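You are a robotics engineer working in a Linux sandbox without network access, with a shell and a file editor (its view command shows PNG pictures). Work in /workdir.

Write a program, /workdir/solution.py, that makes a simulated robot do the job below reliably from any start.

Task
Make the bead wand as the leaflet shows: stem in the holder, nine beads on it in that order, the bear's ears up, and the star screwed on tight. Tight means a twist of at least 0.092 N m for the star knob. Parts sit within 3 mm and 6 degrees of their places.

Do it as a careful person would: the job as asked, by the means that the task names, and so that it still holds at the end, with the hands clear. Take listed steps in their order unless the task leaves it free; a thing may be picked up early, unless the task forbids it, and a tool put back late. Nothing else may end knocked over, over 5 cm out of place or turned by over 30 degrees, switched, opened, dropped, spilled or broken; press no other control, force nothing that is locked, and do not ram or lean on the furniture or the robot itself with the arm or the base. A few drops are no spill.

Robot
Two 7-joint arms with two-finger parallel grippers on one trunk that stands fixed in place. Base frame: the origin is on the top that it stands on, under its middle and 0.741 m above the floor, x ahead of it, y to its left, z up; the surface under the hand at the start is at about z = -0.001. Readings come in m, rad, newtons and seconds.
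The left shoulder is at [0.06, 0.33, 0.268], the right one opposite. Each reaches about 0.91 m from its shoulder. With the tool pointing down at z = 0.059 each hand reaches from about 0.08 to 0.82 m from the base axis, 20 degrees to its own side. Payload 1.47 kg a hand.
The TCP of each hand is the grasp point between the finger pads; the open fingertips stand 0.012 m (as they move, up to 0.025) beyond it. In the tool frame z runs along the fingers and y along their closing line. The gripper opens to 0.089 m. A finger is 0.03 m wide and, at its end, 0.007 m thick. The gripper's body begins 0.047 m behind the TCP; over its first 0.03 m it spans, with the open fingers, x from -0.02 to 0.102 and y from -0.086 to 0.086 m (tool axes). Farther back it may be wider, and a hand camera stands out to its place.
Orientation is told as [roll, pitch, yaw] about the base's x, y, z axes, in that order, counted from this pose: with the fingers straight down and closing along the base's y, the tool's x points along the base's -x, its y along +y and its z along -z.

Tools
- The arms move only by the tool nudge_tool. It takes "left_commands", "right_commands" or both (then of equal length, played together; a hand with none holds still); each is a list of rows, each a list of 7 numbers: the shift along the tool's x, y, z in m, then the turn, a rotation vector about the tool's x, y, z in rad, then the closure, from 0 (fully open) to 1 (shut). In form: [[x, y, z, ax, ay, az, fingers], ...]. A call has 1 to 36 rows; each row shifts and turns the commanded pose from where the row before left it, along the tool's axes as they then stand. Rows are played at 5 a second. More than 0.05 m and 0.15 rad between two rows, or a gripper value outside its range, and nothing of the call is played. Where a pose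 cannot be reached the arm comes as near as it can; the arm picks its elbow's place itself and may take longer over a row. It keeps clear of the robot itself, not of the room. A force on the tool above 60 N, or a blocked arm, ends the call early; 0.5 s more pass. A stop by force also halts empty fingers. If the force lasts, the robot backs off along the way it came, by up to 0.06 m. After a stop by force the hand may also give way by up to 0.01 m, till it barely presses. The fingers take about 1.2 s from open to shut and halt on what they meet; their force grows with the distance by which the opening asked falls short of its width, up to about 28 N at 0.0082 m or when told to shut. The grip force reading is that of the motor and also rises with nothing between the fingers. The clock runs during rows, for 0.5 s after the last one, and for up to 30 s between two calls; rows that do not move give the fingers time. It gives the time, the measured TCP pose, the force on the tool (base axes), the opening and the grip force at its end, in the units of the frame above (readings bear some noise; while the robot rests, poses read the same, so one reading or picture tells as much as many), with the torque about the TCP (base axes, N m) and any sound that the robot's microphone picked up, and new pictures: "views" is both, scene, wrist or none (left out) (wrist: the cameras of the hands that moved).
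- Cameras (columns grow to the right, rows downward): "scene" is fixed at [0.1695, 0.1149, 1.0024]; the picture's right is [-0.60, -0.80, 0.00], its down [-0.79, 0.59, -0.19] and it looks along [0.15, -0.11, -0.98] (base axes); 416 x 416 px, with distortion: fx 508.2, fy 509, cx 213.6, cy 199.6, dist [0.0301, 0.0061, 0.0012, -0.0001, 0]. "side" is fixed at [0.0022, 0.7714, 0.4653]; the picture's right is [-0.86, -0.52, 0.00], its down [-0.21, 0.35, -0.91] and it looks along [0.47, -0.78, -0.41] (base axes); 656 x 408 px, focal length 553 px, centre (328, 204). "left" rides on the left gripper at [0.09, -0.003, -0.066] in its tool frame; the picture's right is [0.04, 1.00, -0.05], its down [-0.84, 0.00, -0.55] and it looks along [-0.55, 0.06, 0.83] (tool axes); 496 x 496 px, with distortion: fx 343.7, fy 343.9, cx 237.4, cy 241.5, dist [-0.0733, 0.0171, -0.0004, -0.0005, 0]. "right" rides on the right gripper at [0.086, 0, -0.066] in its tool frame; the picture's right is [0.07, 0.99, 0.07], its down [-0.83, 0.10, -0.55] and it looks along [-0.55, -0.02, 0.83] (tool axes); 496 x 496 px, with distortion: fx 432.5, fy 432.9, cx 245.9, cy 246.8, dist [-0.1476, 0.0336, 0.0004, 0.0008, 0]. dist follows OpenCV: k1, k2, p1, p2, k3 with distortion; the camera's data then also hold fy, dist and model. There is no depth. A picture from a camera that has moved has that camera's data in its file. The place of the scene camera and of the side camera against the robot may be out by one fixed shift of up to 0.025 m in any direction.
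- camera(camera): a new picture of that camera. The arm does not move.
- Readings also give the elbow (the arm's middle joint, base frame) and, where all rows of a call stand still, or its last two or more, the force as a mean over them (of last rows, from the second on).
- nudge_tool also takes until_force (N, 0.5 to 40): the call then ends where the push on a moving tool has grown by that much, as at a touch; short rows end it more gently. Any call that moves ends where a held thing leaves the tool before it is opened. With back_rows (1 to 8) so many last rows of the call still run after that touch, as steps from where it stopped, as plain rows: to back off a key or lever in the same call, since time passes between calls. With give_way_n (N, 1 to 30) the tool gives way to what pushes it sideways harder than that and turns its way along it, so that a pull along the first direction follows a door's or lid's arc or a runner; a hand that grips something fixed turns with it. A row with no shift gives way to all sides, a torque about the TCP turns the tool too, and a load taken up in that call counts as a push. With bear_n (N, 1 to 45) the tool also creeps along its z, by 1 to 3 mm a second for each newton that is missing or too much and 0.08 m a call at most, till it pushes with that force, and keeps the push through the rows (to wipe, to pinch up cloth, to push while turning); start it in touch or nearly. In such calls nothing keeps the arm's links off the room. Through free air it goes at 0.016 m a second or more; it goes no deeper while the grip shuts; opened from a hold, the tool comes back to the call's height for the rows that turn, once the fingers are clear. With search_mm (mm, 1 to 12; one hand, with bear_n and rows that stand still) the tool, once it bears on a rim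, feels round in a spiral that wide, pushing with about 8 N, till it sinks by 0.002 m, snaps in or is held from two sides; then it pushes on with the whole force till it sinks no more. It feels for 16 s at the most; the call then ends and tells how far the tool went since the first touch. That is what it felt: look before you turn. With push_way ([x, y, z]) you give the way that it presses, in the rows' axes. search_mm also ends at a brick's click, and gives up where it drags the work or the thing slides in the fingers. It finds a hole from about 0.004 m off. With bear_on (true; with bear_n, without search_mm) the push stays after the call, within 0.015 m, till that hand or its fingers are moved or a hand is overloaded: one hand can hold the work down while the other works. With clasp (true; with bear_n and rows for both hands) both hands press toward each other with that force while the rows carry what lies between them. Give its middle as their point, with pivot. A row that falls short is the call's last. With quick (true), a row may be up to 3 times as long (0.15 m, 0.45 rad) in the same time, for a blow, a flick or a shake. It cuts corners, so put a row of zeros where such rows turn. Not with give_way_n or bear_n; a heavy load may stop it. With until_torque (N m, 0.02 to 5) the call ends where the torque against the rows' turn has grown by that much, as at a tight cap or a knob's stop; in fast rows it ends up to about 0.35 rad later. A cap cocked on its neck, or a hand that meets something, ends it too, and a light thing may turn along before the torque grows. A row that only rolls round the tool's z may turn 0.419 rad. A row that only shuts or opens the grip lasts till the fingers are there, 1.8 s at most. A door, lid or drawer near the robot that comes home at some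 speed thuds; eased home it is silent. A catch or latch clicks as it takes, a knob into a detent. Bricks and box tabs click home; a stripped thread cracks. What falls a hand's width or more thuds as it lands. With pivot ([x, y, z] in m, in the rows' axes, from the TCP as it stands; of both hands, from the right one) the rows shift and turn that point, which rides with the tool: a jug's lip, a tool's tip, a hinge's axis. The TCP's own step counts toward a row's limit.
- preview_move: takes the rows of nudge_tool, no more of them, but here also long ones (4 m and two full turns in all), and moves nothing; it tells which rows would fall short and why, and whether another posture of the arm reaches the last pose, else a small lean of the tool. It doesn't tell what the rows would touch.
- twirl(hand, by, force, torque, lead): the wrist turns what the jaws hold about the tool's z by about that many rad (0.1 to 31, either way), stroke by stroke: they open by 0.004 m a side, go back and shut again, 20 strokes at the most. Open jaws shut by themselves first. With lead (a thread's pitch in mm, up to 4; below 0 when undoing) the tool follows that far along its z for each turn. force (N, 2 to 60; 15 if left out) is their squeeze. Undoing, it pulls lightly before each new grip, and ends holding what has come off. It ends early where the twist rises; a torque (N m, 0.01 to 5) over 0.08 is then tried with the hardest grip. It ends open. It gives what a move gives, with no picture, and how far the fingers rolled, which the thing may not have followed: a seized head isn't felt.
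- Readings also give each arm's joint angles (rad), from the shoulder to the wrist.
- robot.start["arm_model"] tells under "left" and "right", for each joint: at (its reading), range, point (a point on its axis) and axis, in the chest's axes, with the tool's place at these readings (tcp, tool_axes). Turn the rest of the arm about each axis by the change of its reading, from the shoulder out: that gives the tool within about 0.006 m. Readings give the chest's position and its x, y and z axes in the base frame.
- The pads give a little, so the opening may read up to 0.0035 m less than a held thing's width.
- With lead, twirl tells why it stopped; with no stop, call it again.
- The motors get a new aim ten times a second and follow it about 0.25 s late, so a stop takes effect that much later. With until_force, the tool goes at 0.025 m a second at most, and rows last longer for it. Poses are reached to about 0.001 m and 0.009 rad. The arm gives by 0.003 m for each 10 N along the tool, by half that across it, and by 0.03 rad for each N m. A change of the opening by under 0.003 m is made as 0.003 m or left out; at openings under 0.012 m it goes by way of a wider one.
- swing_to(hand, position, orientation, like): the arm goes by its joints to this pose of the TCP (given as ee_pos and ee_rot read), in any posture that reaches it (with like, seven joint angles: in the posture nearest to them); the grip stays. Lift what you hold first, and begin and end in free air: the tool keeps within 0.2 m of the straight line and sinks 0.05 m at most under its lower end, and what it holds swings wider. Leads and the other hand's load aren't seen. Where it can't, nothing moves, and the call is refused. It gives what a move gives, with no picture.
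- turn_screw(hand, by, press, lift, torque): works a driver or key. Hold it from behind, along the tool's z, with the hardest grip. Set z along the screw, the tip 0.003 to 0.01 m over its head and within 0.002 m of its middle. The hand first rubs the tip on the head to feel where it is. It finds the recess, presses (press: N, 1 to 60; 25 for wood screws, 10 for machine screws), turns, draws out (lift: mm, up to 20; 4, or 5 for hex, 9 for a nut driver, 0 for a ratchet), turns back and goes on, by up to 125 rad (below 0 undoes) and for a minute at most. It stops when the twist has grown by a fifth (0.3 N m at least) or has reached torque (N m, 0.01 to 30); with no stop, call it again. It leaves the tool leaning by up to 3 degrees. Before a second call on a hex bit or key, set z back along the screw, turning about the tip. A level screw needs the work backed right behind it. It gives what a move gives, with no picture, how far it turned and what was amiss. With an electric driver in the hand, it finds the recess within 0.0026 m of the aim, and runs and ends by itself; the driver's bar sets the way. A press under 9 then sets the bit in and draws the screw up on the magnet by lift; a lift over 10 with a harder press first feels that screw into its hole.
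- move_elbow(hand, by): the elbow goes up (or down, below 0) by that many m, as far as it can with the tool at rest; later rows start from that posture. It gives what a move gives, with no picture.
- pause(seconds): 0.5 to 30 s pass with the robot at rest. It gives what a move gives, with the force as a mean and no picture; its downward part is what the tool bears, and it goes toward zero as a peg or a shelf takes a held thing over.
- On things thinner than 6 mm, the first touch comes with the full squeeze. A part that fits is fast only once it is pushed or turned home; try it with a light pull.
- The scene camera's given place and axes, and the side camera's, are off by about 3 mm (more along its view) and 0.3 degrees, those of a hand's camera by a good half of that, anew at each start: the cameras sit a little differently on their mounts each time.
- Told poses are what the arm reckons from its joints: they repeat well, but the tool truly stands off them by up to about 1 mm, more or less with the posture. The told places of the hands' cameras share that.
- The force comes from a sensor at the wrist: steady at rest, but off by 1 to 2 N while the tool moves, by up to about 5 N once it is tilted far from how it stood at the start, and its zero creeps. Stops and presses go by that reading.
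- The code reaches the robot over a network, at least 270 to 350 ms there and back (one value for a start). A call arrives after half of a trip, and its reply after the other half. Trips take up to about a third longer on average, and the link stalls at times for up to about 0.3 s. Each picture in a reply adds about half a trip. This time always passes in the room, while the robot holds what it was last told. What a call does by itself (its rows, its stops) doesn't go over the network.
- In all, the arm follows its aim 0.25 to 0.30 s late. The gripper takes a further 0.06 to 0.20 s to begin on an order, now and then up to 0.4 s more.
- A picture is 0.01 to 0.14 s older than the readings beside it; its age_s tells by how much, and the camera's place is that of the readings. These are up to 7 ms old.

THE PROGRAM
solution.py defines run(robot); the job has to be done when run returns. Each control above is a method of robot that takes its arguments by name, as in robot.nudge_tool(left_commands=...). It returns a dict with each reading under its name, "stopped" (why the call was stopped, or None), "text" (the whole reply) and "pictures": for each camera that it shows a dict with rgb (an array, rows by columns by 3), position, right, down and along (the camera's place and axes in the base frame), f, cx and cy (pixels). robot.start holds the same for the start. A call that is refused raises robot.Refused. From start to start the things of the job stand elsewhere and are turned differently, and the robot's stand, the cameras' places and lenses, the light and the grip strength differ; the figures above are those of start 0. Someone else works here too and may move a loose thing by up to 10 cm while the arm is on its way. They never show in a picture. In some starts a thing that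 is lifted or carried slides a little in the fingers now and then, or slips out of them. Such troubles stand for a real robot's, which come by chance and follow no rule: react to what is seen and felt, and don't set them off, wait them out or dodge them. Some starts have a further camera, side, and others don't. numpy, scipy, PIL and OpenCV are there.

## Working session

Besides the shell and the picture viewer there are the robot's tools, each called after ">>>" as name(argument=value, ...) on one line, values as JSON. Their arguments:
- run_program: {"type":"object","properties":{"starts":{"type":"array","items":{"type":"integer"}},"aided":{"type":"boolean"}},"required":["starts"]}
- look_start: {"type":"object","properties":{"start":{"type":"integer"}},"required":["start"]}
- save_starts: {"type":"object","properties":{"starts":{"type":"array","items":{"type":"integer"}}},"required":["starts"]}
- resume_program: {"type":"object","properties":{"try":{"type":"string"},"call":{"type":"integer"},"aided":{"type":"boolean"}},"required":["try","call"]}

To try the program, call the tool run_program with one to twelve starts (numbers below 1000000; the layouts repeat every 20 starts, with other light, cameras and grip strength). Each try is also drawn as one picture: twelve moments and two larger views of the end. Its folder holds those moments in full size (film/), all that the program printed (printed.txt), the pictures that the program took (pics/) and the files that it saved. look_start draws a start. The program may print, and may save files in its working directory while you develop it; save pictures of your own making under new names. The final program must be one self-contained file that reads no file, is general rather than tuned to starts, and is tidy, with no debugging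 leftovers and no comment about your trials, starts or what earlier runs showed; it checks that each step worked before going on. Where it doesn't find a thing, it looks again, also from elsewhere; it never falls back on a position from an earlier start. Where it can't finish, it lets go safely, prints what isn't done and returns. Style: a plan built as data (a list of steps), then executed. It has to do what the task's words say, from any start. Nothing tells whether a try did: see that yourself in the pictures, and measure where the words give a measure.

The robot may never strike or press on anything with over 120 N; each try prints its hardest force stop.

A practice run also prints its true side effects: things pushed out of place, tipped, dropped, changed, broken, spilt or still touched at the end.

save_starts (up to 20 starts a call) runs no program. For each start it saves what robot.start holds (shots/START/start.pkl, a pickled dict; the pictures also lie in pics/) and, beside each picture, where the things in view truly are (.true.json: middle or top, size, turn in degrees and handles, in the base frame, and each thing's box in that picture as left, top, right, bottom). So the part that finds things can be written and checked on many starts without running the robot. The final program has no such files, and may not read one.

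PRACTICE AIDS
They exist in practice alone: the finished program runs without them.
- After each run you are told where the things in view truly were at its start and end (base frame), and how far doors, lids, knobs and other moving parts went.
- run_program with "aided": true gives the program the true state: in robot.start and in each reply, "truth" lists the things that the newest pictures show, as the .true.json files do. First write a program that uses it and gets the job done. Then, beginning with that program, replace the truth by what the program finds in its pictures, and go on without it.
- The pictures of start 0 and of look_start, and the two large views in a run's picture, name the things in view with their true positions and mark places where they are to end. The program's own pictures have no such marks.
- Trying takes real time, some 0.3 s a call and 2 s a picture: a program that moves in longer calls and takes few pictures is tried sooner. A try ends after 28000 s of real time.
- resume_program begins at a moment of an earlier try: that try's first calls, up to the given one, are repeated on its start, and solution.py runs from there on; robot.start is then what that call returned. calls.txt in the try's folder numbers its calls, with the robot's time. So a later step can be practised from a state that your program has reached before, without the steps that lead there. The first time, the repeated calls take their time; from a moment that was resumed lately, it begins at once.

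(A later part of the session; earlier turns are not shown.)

View /workdir/out/m_scene_0.png

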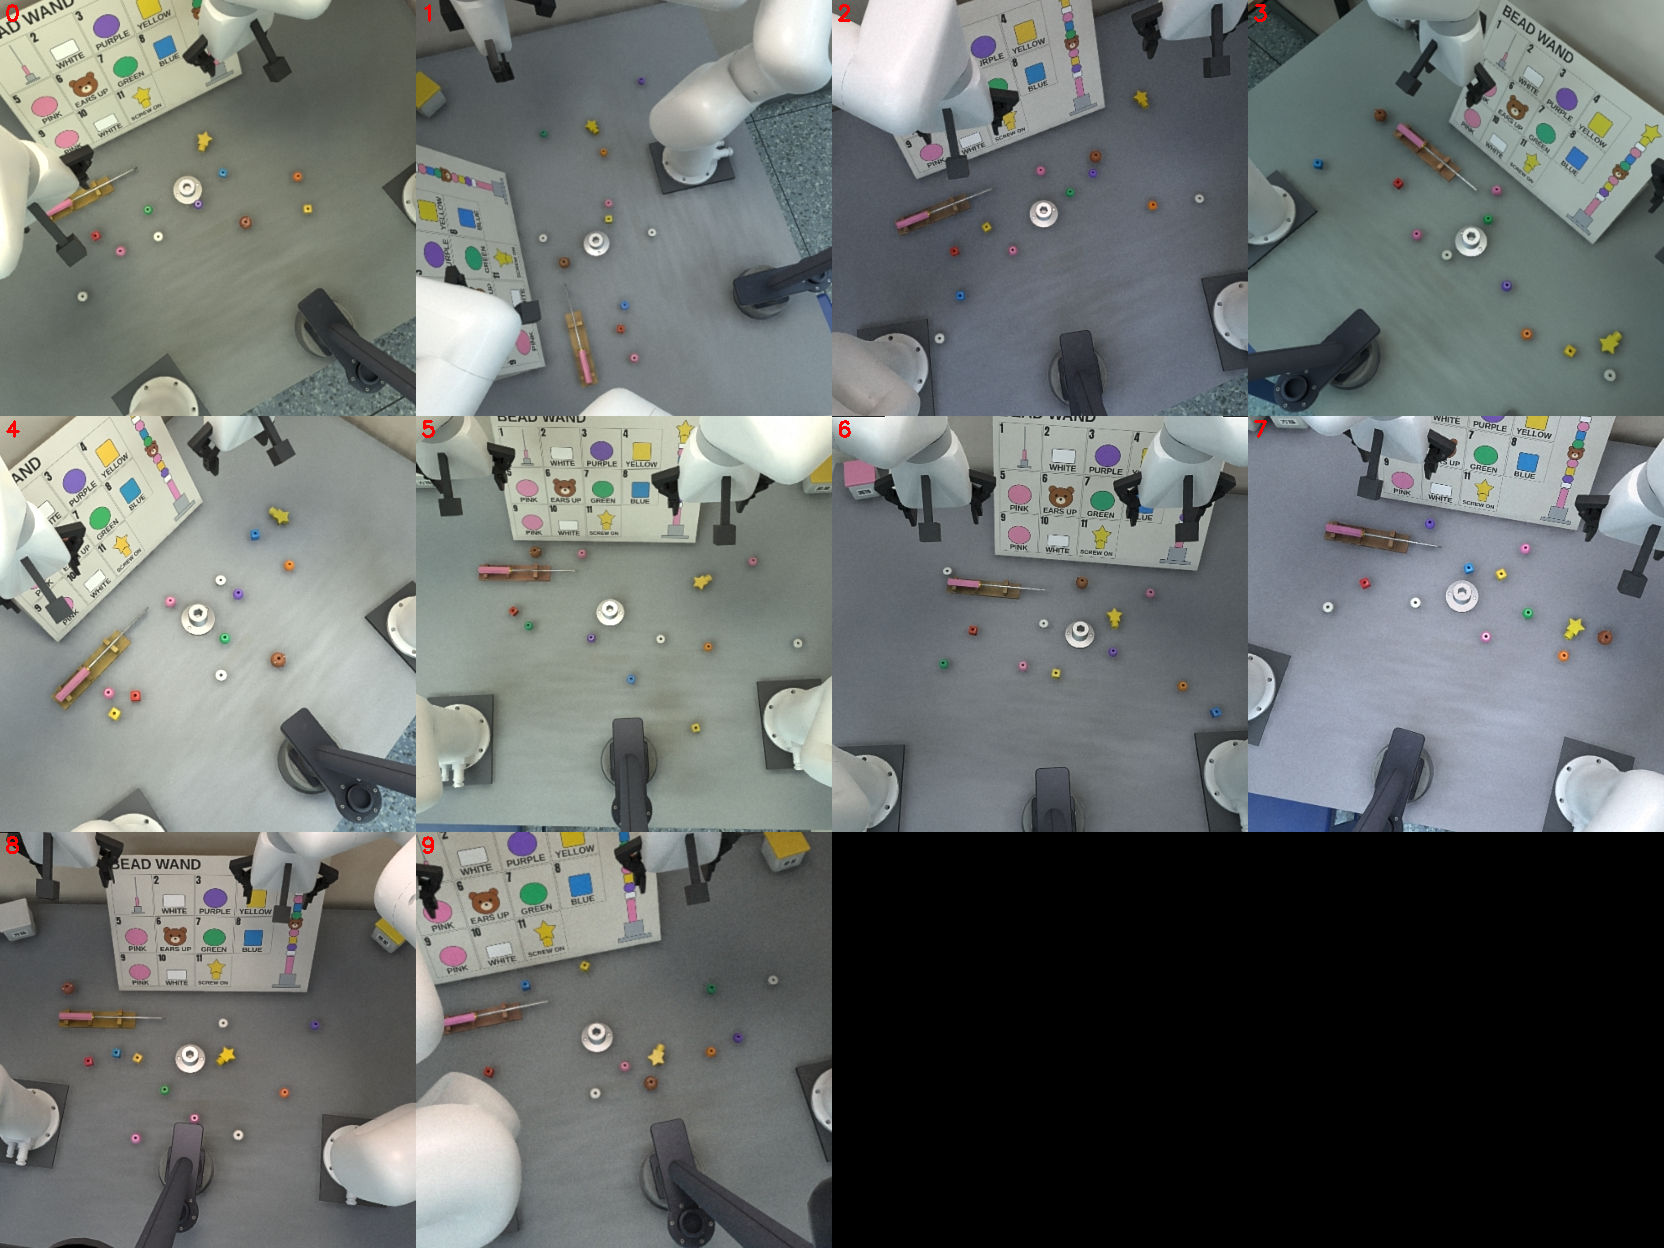

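View /workdir/out/m_scene_10.png

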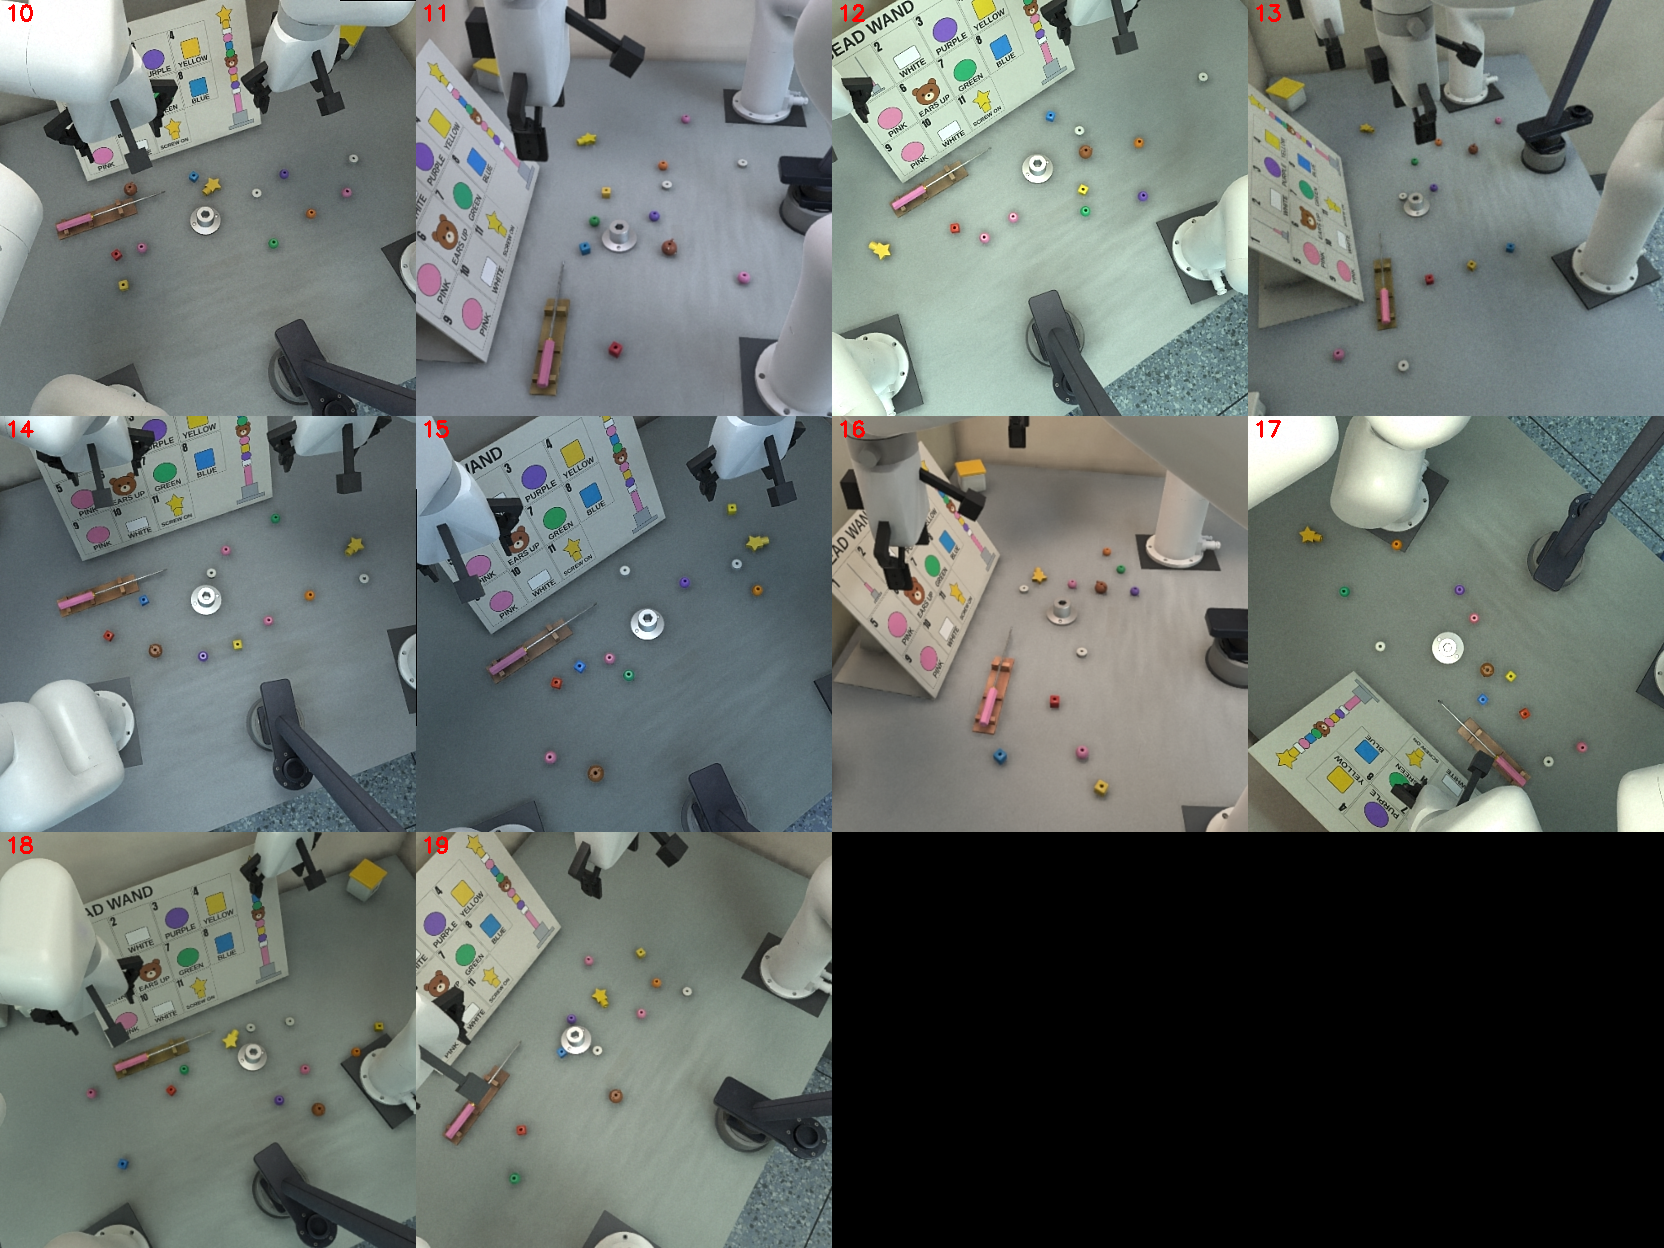

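View /workdir/out/m_side_0.png

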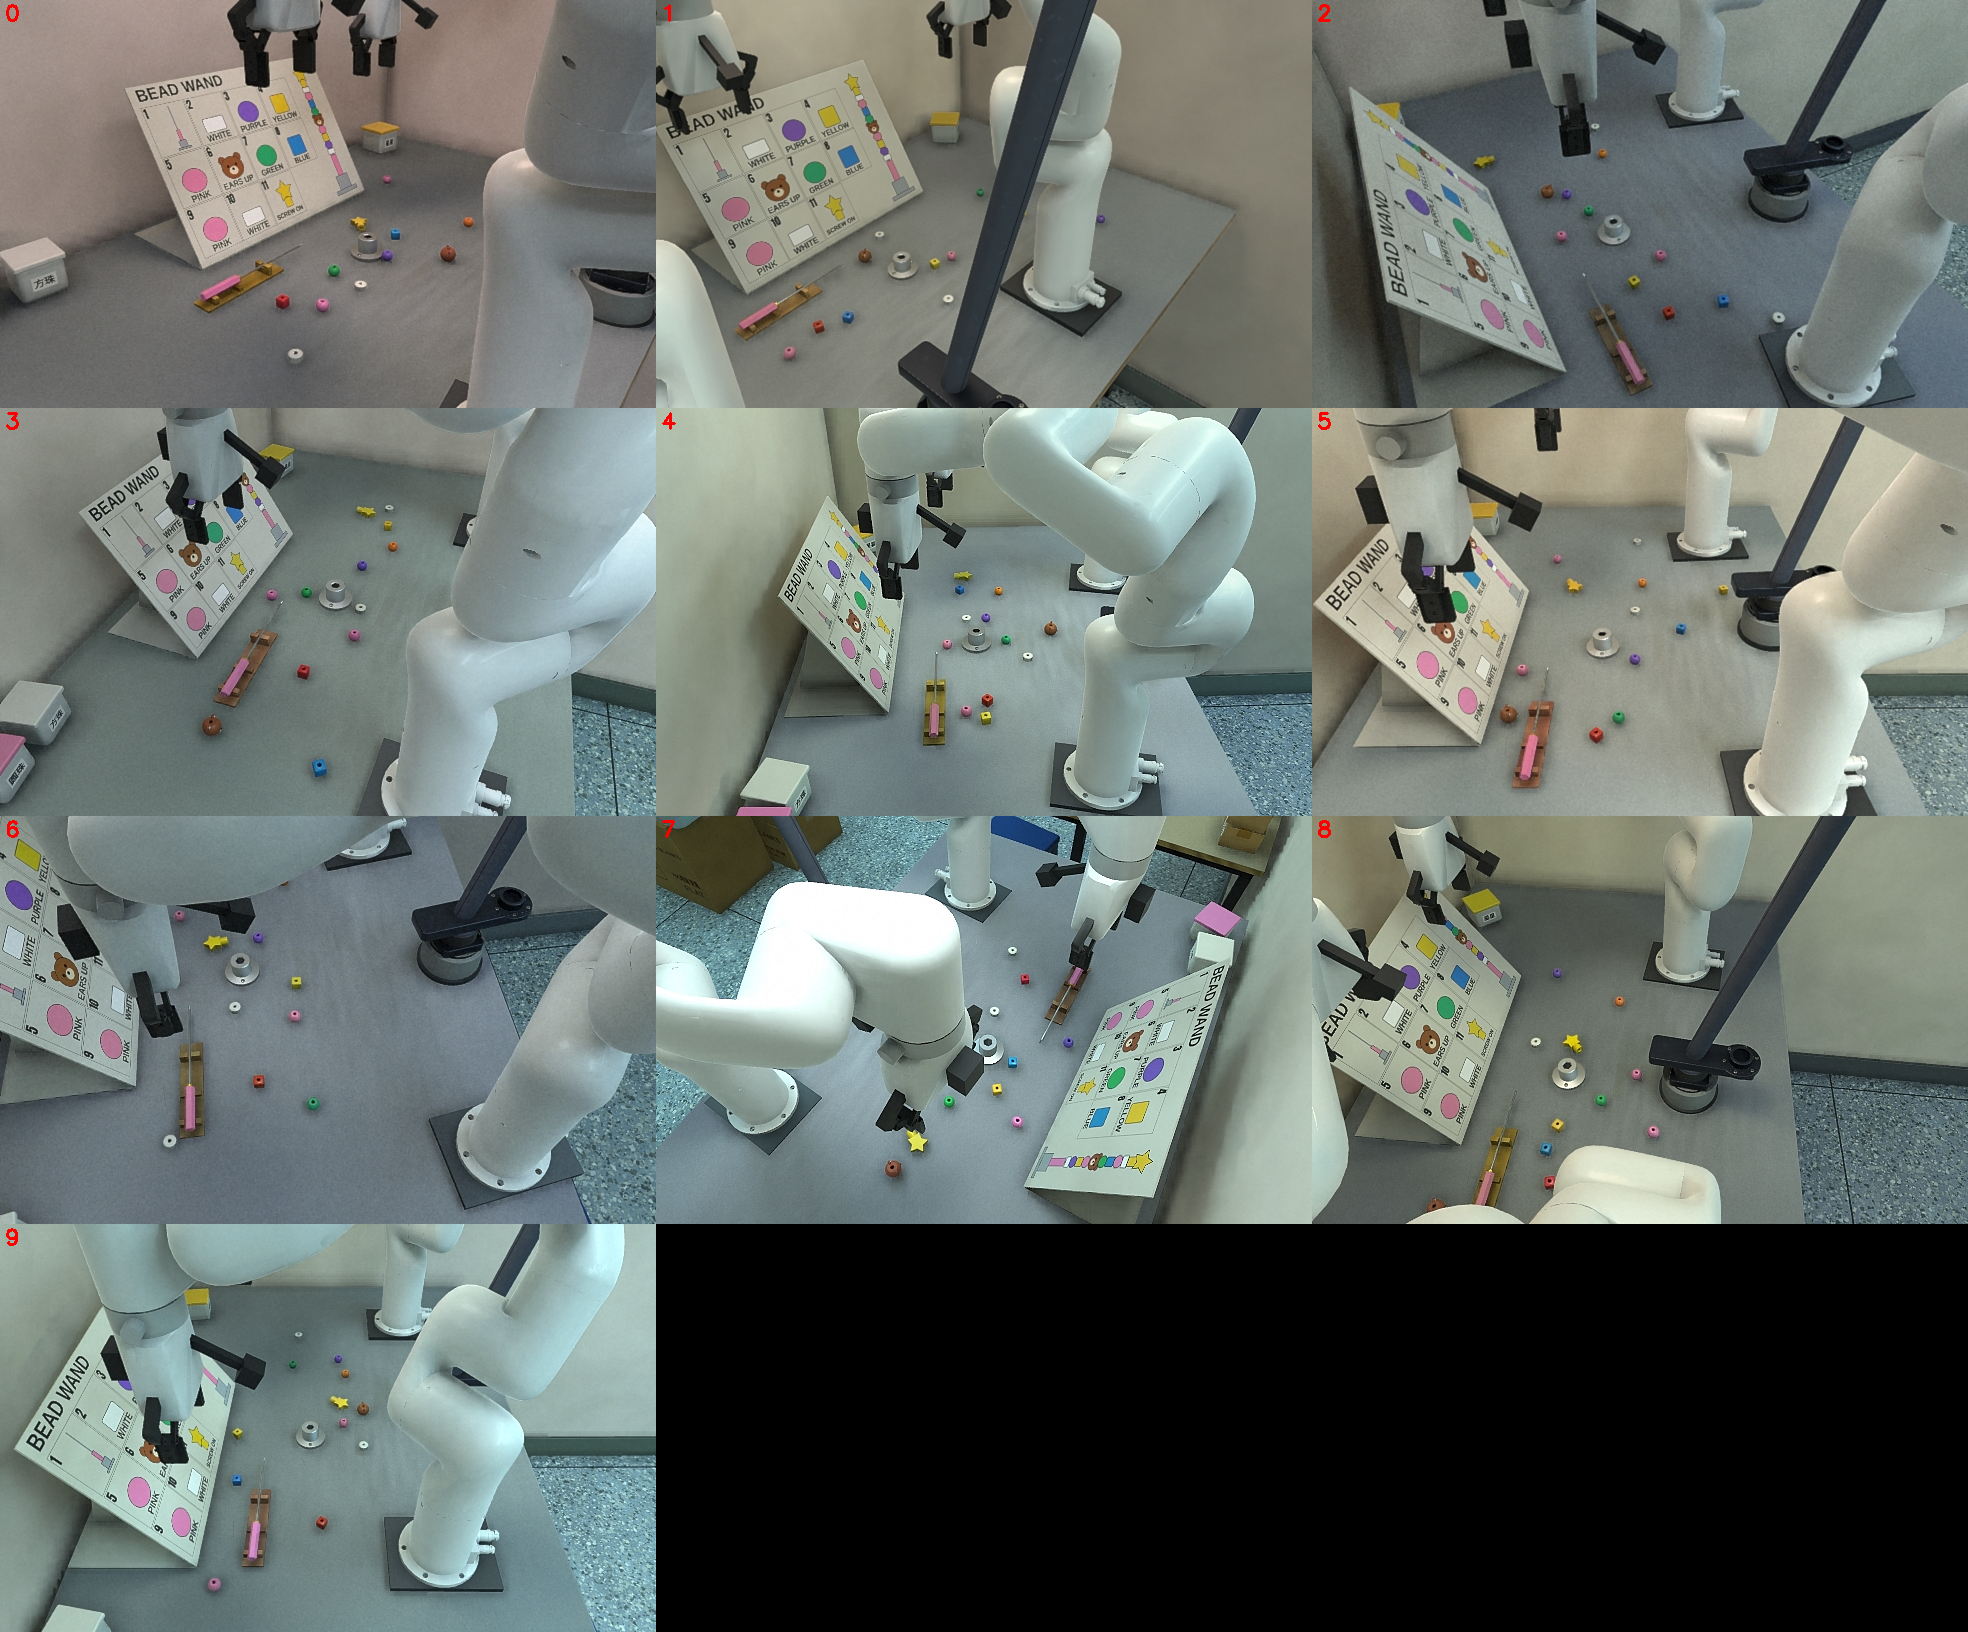

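View /workdir/out/m_side_10.png

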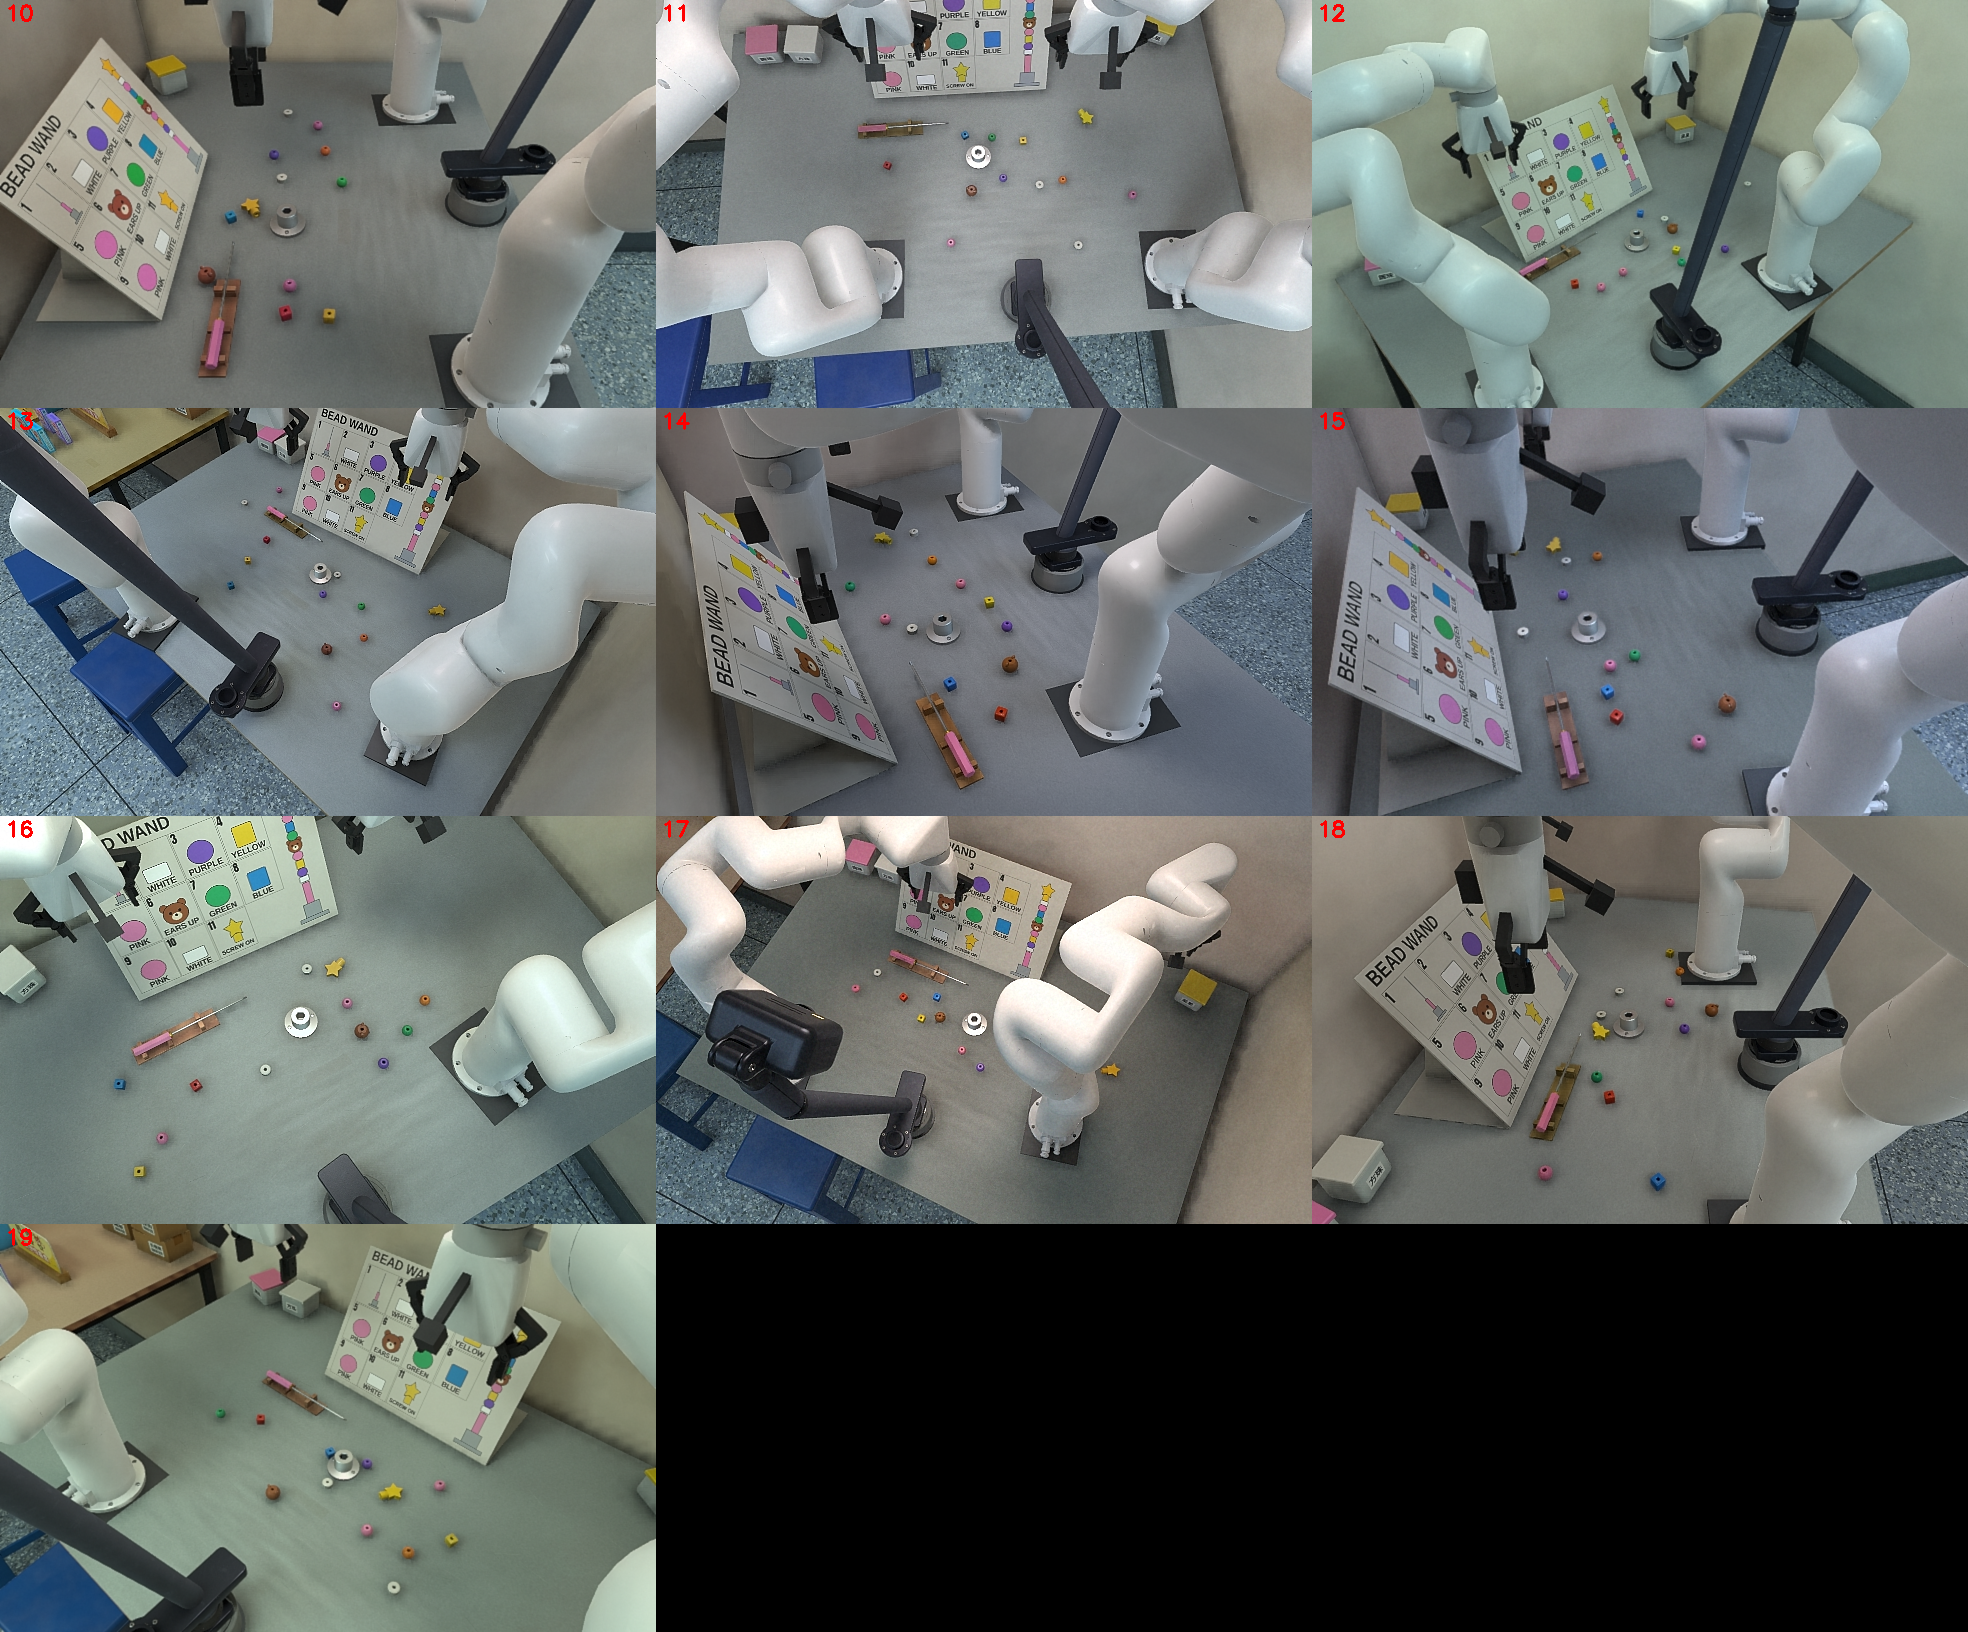

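>>> save_starts(starts=[20,21,22,23,24,25,26,27,28,29,30,31,32,33,34,35,36,37,38,39])

```text
shots/20: start.pkl, pics/000_scene.true.json, pics/000_right.true.json, pics/000_left.true.json, pics/000_side.true.json
shots/21: start.pkl, pics/000_scene.true.json, pics/000_right.true.json, pics/000_left.true.json, pics/000_side.true.json
shots/22: start.pkl, pics/000_scene.true.json, pics/000_right.true.json, pics/000_left.true.json, pics/000_side.true.json
shots/23: start.pkl, pics/000_scene.true.json, pics/000_right.true.json, pics/000_left.true.json, pics/000_side.true.json
shots/24: start.pkl, pics/000_scene.true.json, pics/000_right.true.json, pics/000_left.true.json, pics/000_side.true.json
shots/25: start.pkl, pics/000_scene.true.json, pics/000_right.true.json, pics/000_left.true.json, pics/000_side.true.json
shots/26: start.pkl, pics/000_scene.true.json, pics/000_right.true.json, pics/000_left.true.json, pics/000_side.true.json
shots/27: start.pkl, pics/000_scene.true.json, pics/000_right.true.json, pics/000_left.true.json, pics/000_side.true.json
shots/28: start.pkl, pics/000_scene.true.json, pics/000_right.true.json, pics/000_left.true.json, pics/000_side.true.json
shots/29: start.pkl, pics/000_scene.true.json, pics/000_right.true.json, pics/000_left.true.json, pics/000_side.true.json
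shots/30: start.pkl, pics/000_scene.true.json, pics/000_right.true.json, pics/000_left.true.json, pics/000_side.true.json
shots/31: start.pkl, pics/000_scene.true.json, pics/000_right.true.json, pics/000_left.true.json, pics/000_side.true.json
shots/32: start.pkl, pics/000_scene.true.json, pics/000_right.true.json, pics/000_left.true.json, pics/000_side.true.json
shots/33: start.pkl, pics/000_scene.true.json, pics/000_right.true.json, pics/000_left.true.json, pics/000_side.true.json
shots/34: start.pkl, pics/000_scene.true.json, pics/000_right.true.json, pics/000_left.true.json, pics/000_side.true.json
shots/35: start.pkl, pics/000_scene.true.json, pics/000_right.true.json, pics/000_left.true.json, pics/000_side.true.json
shots/36: start.pkl, pics/000_scene.true.json, pics/000_right.true.json, pics/000_left.true.json, pics/000_side.true.json
shots/37: start.pkl, pics/000_scene.true.json, pics/000_right.true.json, pics/000_left.true.json, pics/000_side.true.json
shots/38: start.pkl, pics/000_scene.true.json, pics/000_right.true.json, pics/000_left.true.json, pics/000_side.true.json
shots/39: start.pkl, pics/000_scene.true.json, pics/000_right.true.json, pics/000_left.true.json, pics/000_side.true.json
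```

```bash
cd /workdir; cat > dev/common.py <<'E'
import pickle, numpy as np, cv2, json, glob
np.set_printoptions(precision=4,suppress=True,linewidth=170)
def load(s): return pickle.load(open(f'/workdir/shots/{s}/start.pkl','rb'))
def truth(s):
    T={}
    for f in glob.glob(f'/workdir/shots/{s}/pics/*.true.json'):
        for t in json.load(open(f))['things']:
            T[(t['name'],tuple(t['centre']))]=t
    return [t for k,t in sorted(T.items())]
E
cd dev; python3 - <<'E'
from common import *
for s in list(range(24)):
    T=truth(s); d=load(s)
    g=lambda n:[t for t in T if t['name']==n][0]
    st=g('wand stem'); k=g('star knob'); l=g('wand leaflet')
    print(s,len([t for t in T if 'bead' in t['name']]),'tilts',{t['tilt'] for t in T if 'bead' in t['name']},'stem',st['centre'],st['size'][2],st['yaw'],'star',k['centre'][:2],k['yaw'],k['tilt'],'leaf',l['centre'][:2],l['yaw'],l['size'][0],'f',d['pictures']['left']['f'],d['pictures']['right']['f'],len(d['pictures']))
E
```

```text
0 11 tilts {0} stem [0.48, 0.205, 0.016] 0.208 -5.0 star [0.43, -0.037] 38.0 93 leaf [0.629, 0.007] -99.0 0.427 f 343.7 432.5 4
1 11 tilts {0} stem [0.39, -0.011, 0.007] 0.205 3.0 star [0.26, -0.47] 21.0 93 leaf [0.575, -0.176] -88.0 0.441 f 394.9 342.1 4
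2 11 tilts {0} stem [0.351, 0.206, 0.011] 0.206 17.0 star [0.533, -0.225] 105.0 93 leaf [0.567, 0.083] -76.0 0.422 f 373.5 394.6 4
3 11 tilts {0} stem [0.392, 0.171, 0.012] 0.23 3.0 star [0.353, -0.318] -95.0 93 leaf [0.568, 0.026] -89.0 0.4 f 397.2 356.2 4
4 11 tilts {0} stem [0.376, 0.181, 0.012] 0.237 14.0 star [0.414, -0.276] -75.0 93 leaf [0.59, 0.058] -78.0 0.42 f 365.5 415.3 4
5 11 tilts {0} stem [0.396, 0.19, 0.01] 0.209 1.0 star [0.357, -0.17] -153.0 93 leaf [0.55, 0.025] -94.0 0.392 f 419.8 388.6 4
6 11 tilts {0} stem [0.452, 0.09, 0.009] 0.209 -8.0 star [0.377, -0.139] 87.0 93 leaf [0.604, -0.124] -98.0 0.426 f 376.2 413.9 4
7 11 tilts {0} stem [0.407, 0.165, 0.017] 0.228 59.0 star [0.339, -0.232] 69.0 93 leaf [0.602, 0.016] -84.0 0.399 f 403.1 394.9 4
8 11 tilts {0} stem [0.296, 0.195, 0.014] 0.229 5.0 star [0.24, -0.055] 50.0 93 leaf [0.482, -0.001] -84.0 0.416 f 406.7 432.2 4
9 11 tilts {0} stem [0.356, 0.246, 0.009] 0.21 6.0 star [0.214, -0.026] -123.0 93 leaf [0.546, 0.136] -90.0 0.447 f 344.7 389.2 4
10 11 tilts {0} stem [0.435, 0.193, 0.017] 0.226 148.0 star [0.404, -0.014] 24.0 93 leaf [0.603, 0.013] -94.0 0.398 f 352.0 379.4 4
11 11 tilts {0} stem [0.409, 0.267, 0.016] 0.213 4.0 star [0.423, -0.169] -53.0 93 leaf [0.592, 0.133] -89.0 0.418 f 431.9 346.4 4
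12 11 tilts {0} stem [0.367, 0.102, 0.014] 0.226 17.0 star [0.268, 0.26] -47.0 93 leaf [0.543, 0.004] -73.0 0.434 f 369.3 375.5 4
13 11 tilts {0} stem [0.468, 0.169, 0.011] 0.212 -12.0 star [0.369, -0.287] 38.0 93 leaf [0.584, -0.013] -98.0 0.418 f 384.6 360.5 4
14 11 tilts {0} stem [0.323, 0.266, 0.019] 0.229 11.0 star [0.325, -0.241] 37.0 93 leaf [0.527, 0.13] -80.0 0.426 f 392.3 410.2 4
15 11 tilts {0} stem [0.4, 0.153, 0.011] 0.228 15.0 star [0.43, -0.296] 172.0 93 leaf [0.592, 0.068] -75.0 0.412 f 433.3 383.6 4
16 11 tilts {0} stem [0.415, 0.049, 0.016] 0.215 -5.0 star [0.36, -0.221] -170.0 93 leaf [0.573, -0.113] -99.0 0.403 f 359.0 386.4 4
17 10 tilts {0} stem [0.377, 0.053, 0.014] 0.225 -10.0 star [0.209, -0.441] 16.0 93 leaf [0.525, -0.045] -102.0 0.411 f 436.8 406.5 4
18 11 tilts {0} stem [0.371, 0.039, 0.01] 0.231 -9.0 star [0.315, -0.094] -152.0 93 leaf [0.512, -0.096] -98.0 0.442 f 378.5 430.9 4
19 11 tilts {0} stem [0.443, 0.199, 0.018] 0.217 -1.0 star [0.363, -0.072] 59.0 93 leaf [0.619, 0.026] -91.0 0.392 f 359.9 399.0 4
20 11 tilts {0} stem [0.48, 0.205, 0.016] 0.208 -5.0 star [0.43, -0.037] 38.0 93 leaf [0.629, 0.007] -99.0 0.427 f 427.7 357.1 4
21 11 tilts {0} stem [0.39, -0.011, 0.007] 0.205 3.0 star [0.26, -0.47] 21.0 93 leaf [0.575, -0.176] -88.0 0.441 f 421.9 399.1 4
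22 11 tilts {0} stem [0.351, 0.206, 0.011] 0.206 17.0 star [0.533, -0.225] 105.0 93 leaf [0.567, 0.083] -76.0 0.422 f 396.1 396.3 4
23 11 tilts {0} stem [0.392, 0.171, 0.012] 0.23 3.0 star [0.353, -0.318] -95.0 93 leaf [0.568, 0.026] -89.0 0.4 f 375.7 380.2 4
```

```bash
cd /workdir/dev; python3 - <<'E'
from common import *
import numpy as np
img=np.full((1300,1500,3),255,np.uint8)
for s in range(20):
    T=truth(s)+[t for t in truth(s+20) if t['centre'] not in [u['centre'] for u in truth(s)]]
    ox=(s%4)*375+187; oy=(s//4)*260+245
    P=lambda x,y:(int(ox-y*300),int(oy-x*300))
    cv2.putText(img,str(s),P(0.7,0.58),0,0.5,(0,0,0),1)
    for y in(.33,-.33): cv2.circle(img,P(.06,y),19,(0,0,0),1)
    cv2.circle(img,P(0,0),2,(0,0,0),1)
    B=[]
    for t in T:
        c=t['centre'];n=t['name']
        col={'white':(160,160,160),'purple':(180,40,120),'yellow':(0,200,220),'pink':(200,130,255),'bear':(20,60,120),'green':(60,180,0),'blue':(230,120,0),'red':(0,0,220),'orange':(0,130,255),'star':(0,200,220)}.get(n.split()[0],(0,0,0))
        if 'bead' in n: cv2.circle(img,P(*c[:2]),3,col,-1);B.append(c[:2])
        elif 'star' in n: cv2.circle(img,P(*c[:2]),6,col,2)
        elif 'leaf' in n:
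            a=np.radians(t['yaw']);u=np.array([np.cos(a),np.sin(a)])*t['size'][0]/2;v=np.array([-np.sin(a),np.cos(a)])*t['size'][1]/2
            cv2.polylines(img,[np.array([P(*(np.array(c[:2])+i*u+j*v)) for i,j in[(1,1),(1,-1),(-1,-1),(-1,1)]])],True,(0,0,0))
        elif 'stem' in n:
            l=[u for u in T if 'leaf' in u['name']][0];a=np.radians(l['yaw']);u=np.array([np.cos(a),np.sin(a)])*t['size'][2]/2
            cv2.line(img,P(*(c[:2]+u)),P(*(c[:2]-u)),(200,130,255),2)
        else: cv2.circle(img,P(*c[:2]),12,col,1)
    B=np.array(B);D=np.linalg.norm(B[:,None]-B,axis=2)+np.eye(len(B))
    print(s,len(B),'min gap',D.min().round(3),'x',B[:,0].min(),B[:,0].max(),'y',B[:,1].min(),B[:,1].max(),'d base',np.linalg.norm(B-[.06,.33],axis=1).min().round(3),np.linalg.norm(B-[.06,-.33],axis=1).min().round(3))
cv2.imwrite('../out/lay.png',img)
E
```

```text
0 11 min gap 0.057 x 0.195 0.48 y -0.261 0.332 d base 0.262 0.252
1 11 min gap 0.038 x 0.116 0.423 y -0.567 0.066 d base 0.349 0.196
2 11 min gap 0.037 x 0.102 0.416 y -0.296 0.243 d base 0.097 0.239
3 11 min gap 0.066 x 0.209 0.428 y -0.352 0.342 d base 0.149 0.236
4 11 min gap 0.04 x 0.173 0.409 y -0.216 0.229 d base 0.233 0.277
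5 11 min gap 0.045 x 0.055 0.44 y -0.356 0.224 d base 0.257 0.157
6 11 min gap 0.066 x 0.176 0.497 y -0.308 0.199 d base 0.267 0.118
7 13 min gap 0.001 x 0.247 0.465 y -0.292 0.226 d base 0.214 0.245
8 11 min gap 0.046 x 0.048 0.355 y -0.239 0.307 d base 0.167 0.187
9 11 min gap 0.056 x 0.166 0.418 y -0.276 0.389 d base 0.195 0.218
10 11 min gap 0.05 x 0.237 0.466 y -0.318 0.228 d base 0.242 0.223
11 11 min gap 0.055 x 0.114 0.385 y -0.258 0.305 d base 0.183 0.18
12 11 min gap 0.044 x 0.198 0.422 y -0.481 0.112 d base 0.297 0.156
13 11 min gap 0.074 x 0.037 0.586 y -0.172 0.355 d base 0.189 0.16
14 11 min gap 0.057 x 0.153 0.415 y -0.243 0.292 d base 0.171 0.212
15 12 min gap 0.001 x 0.14 0.518 y -0.285 0.216 d base 0.177 0.288
16 11 min gap 0.06 x 0.163 0.398 y -0.313 0.247 d base 0.208 0.149
17 10 min gap 0.048 x 0.148 0.343 y -0.323 0.225 d base 0.249 0.208
18 11 min gap 0.053 x 0.085 0.374 y -0.388 0.237 d base 0.176 0.085
19 11 min gap 0.066 x 0.219 0.429 y -0.201 0.304 d base 0.243 0.222
```

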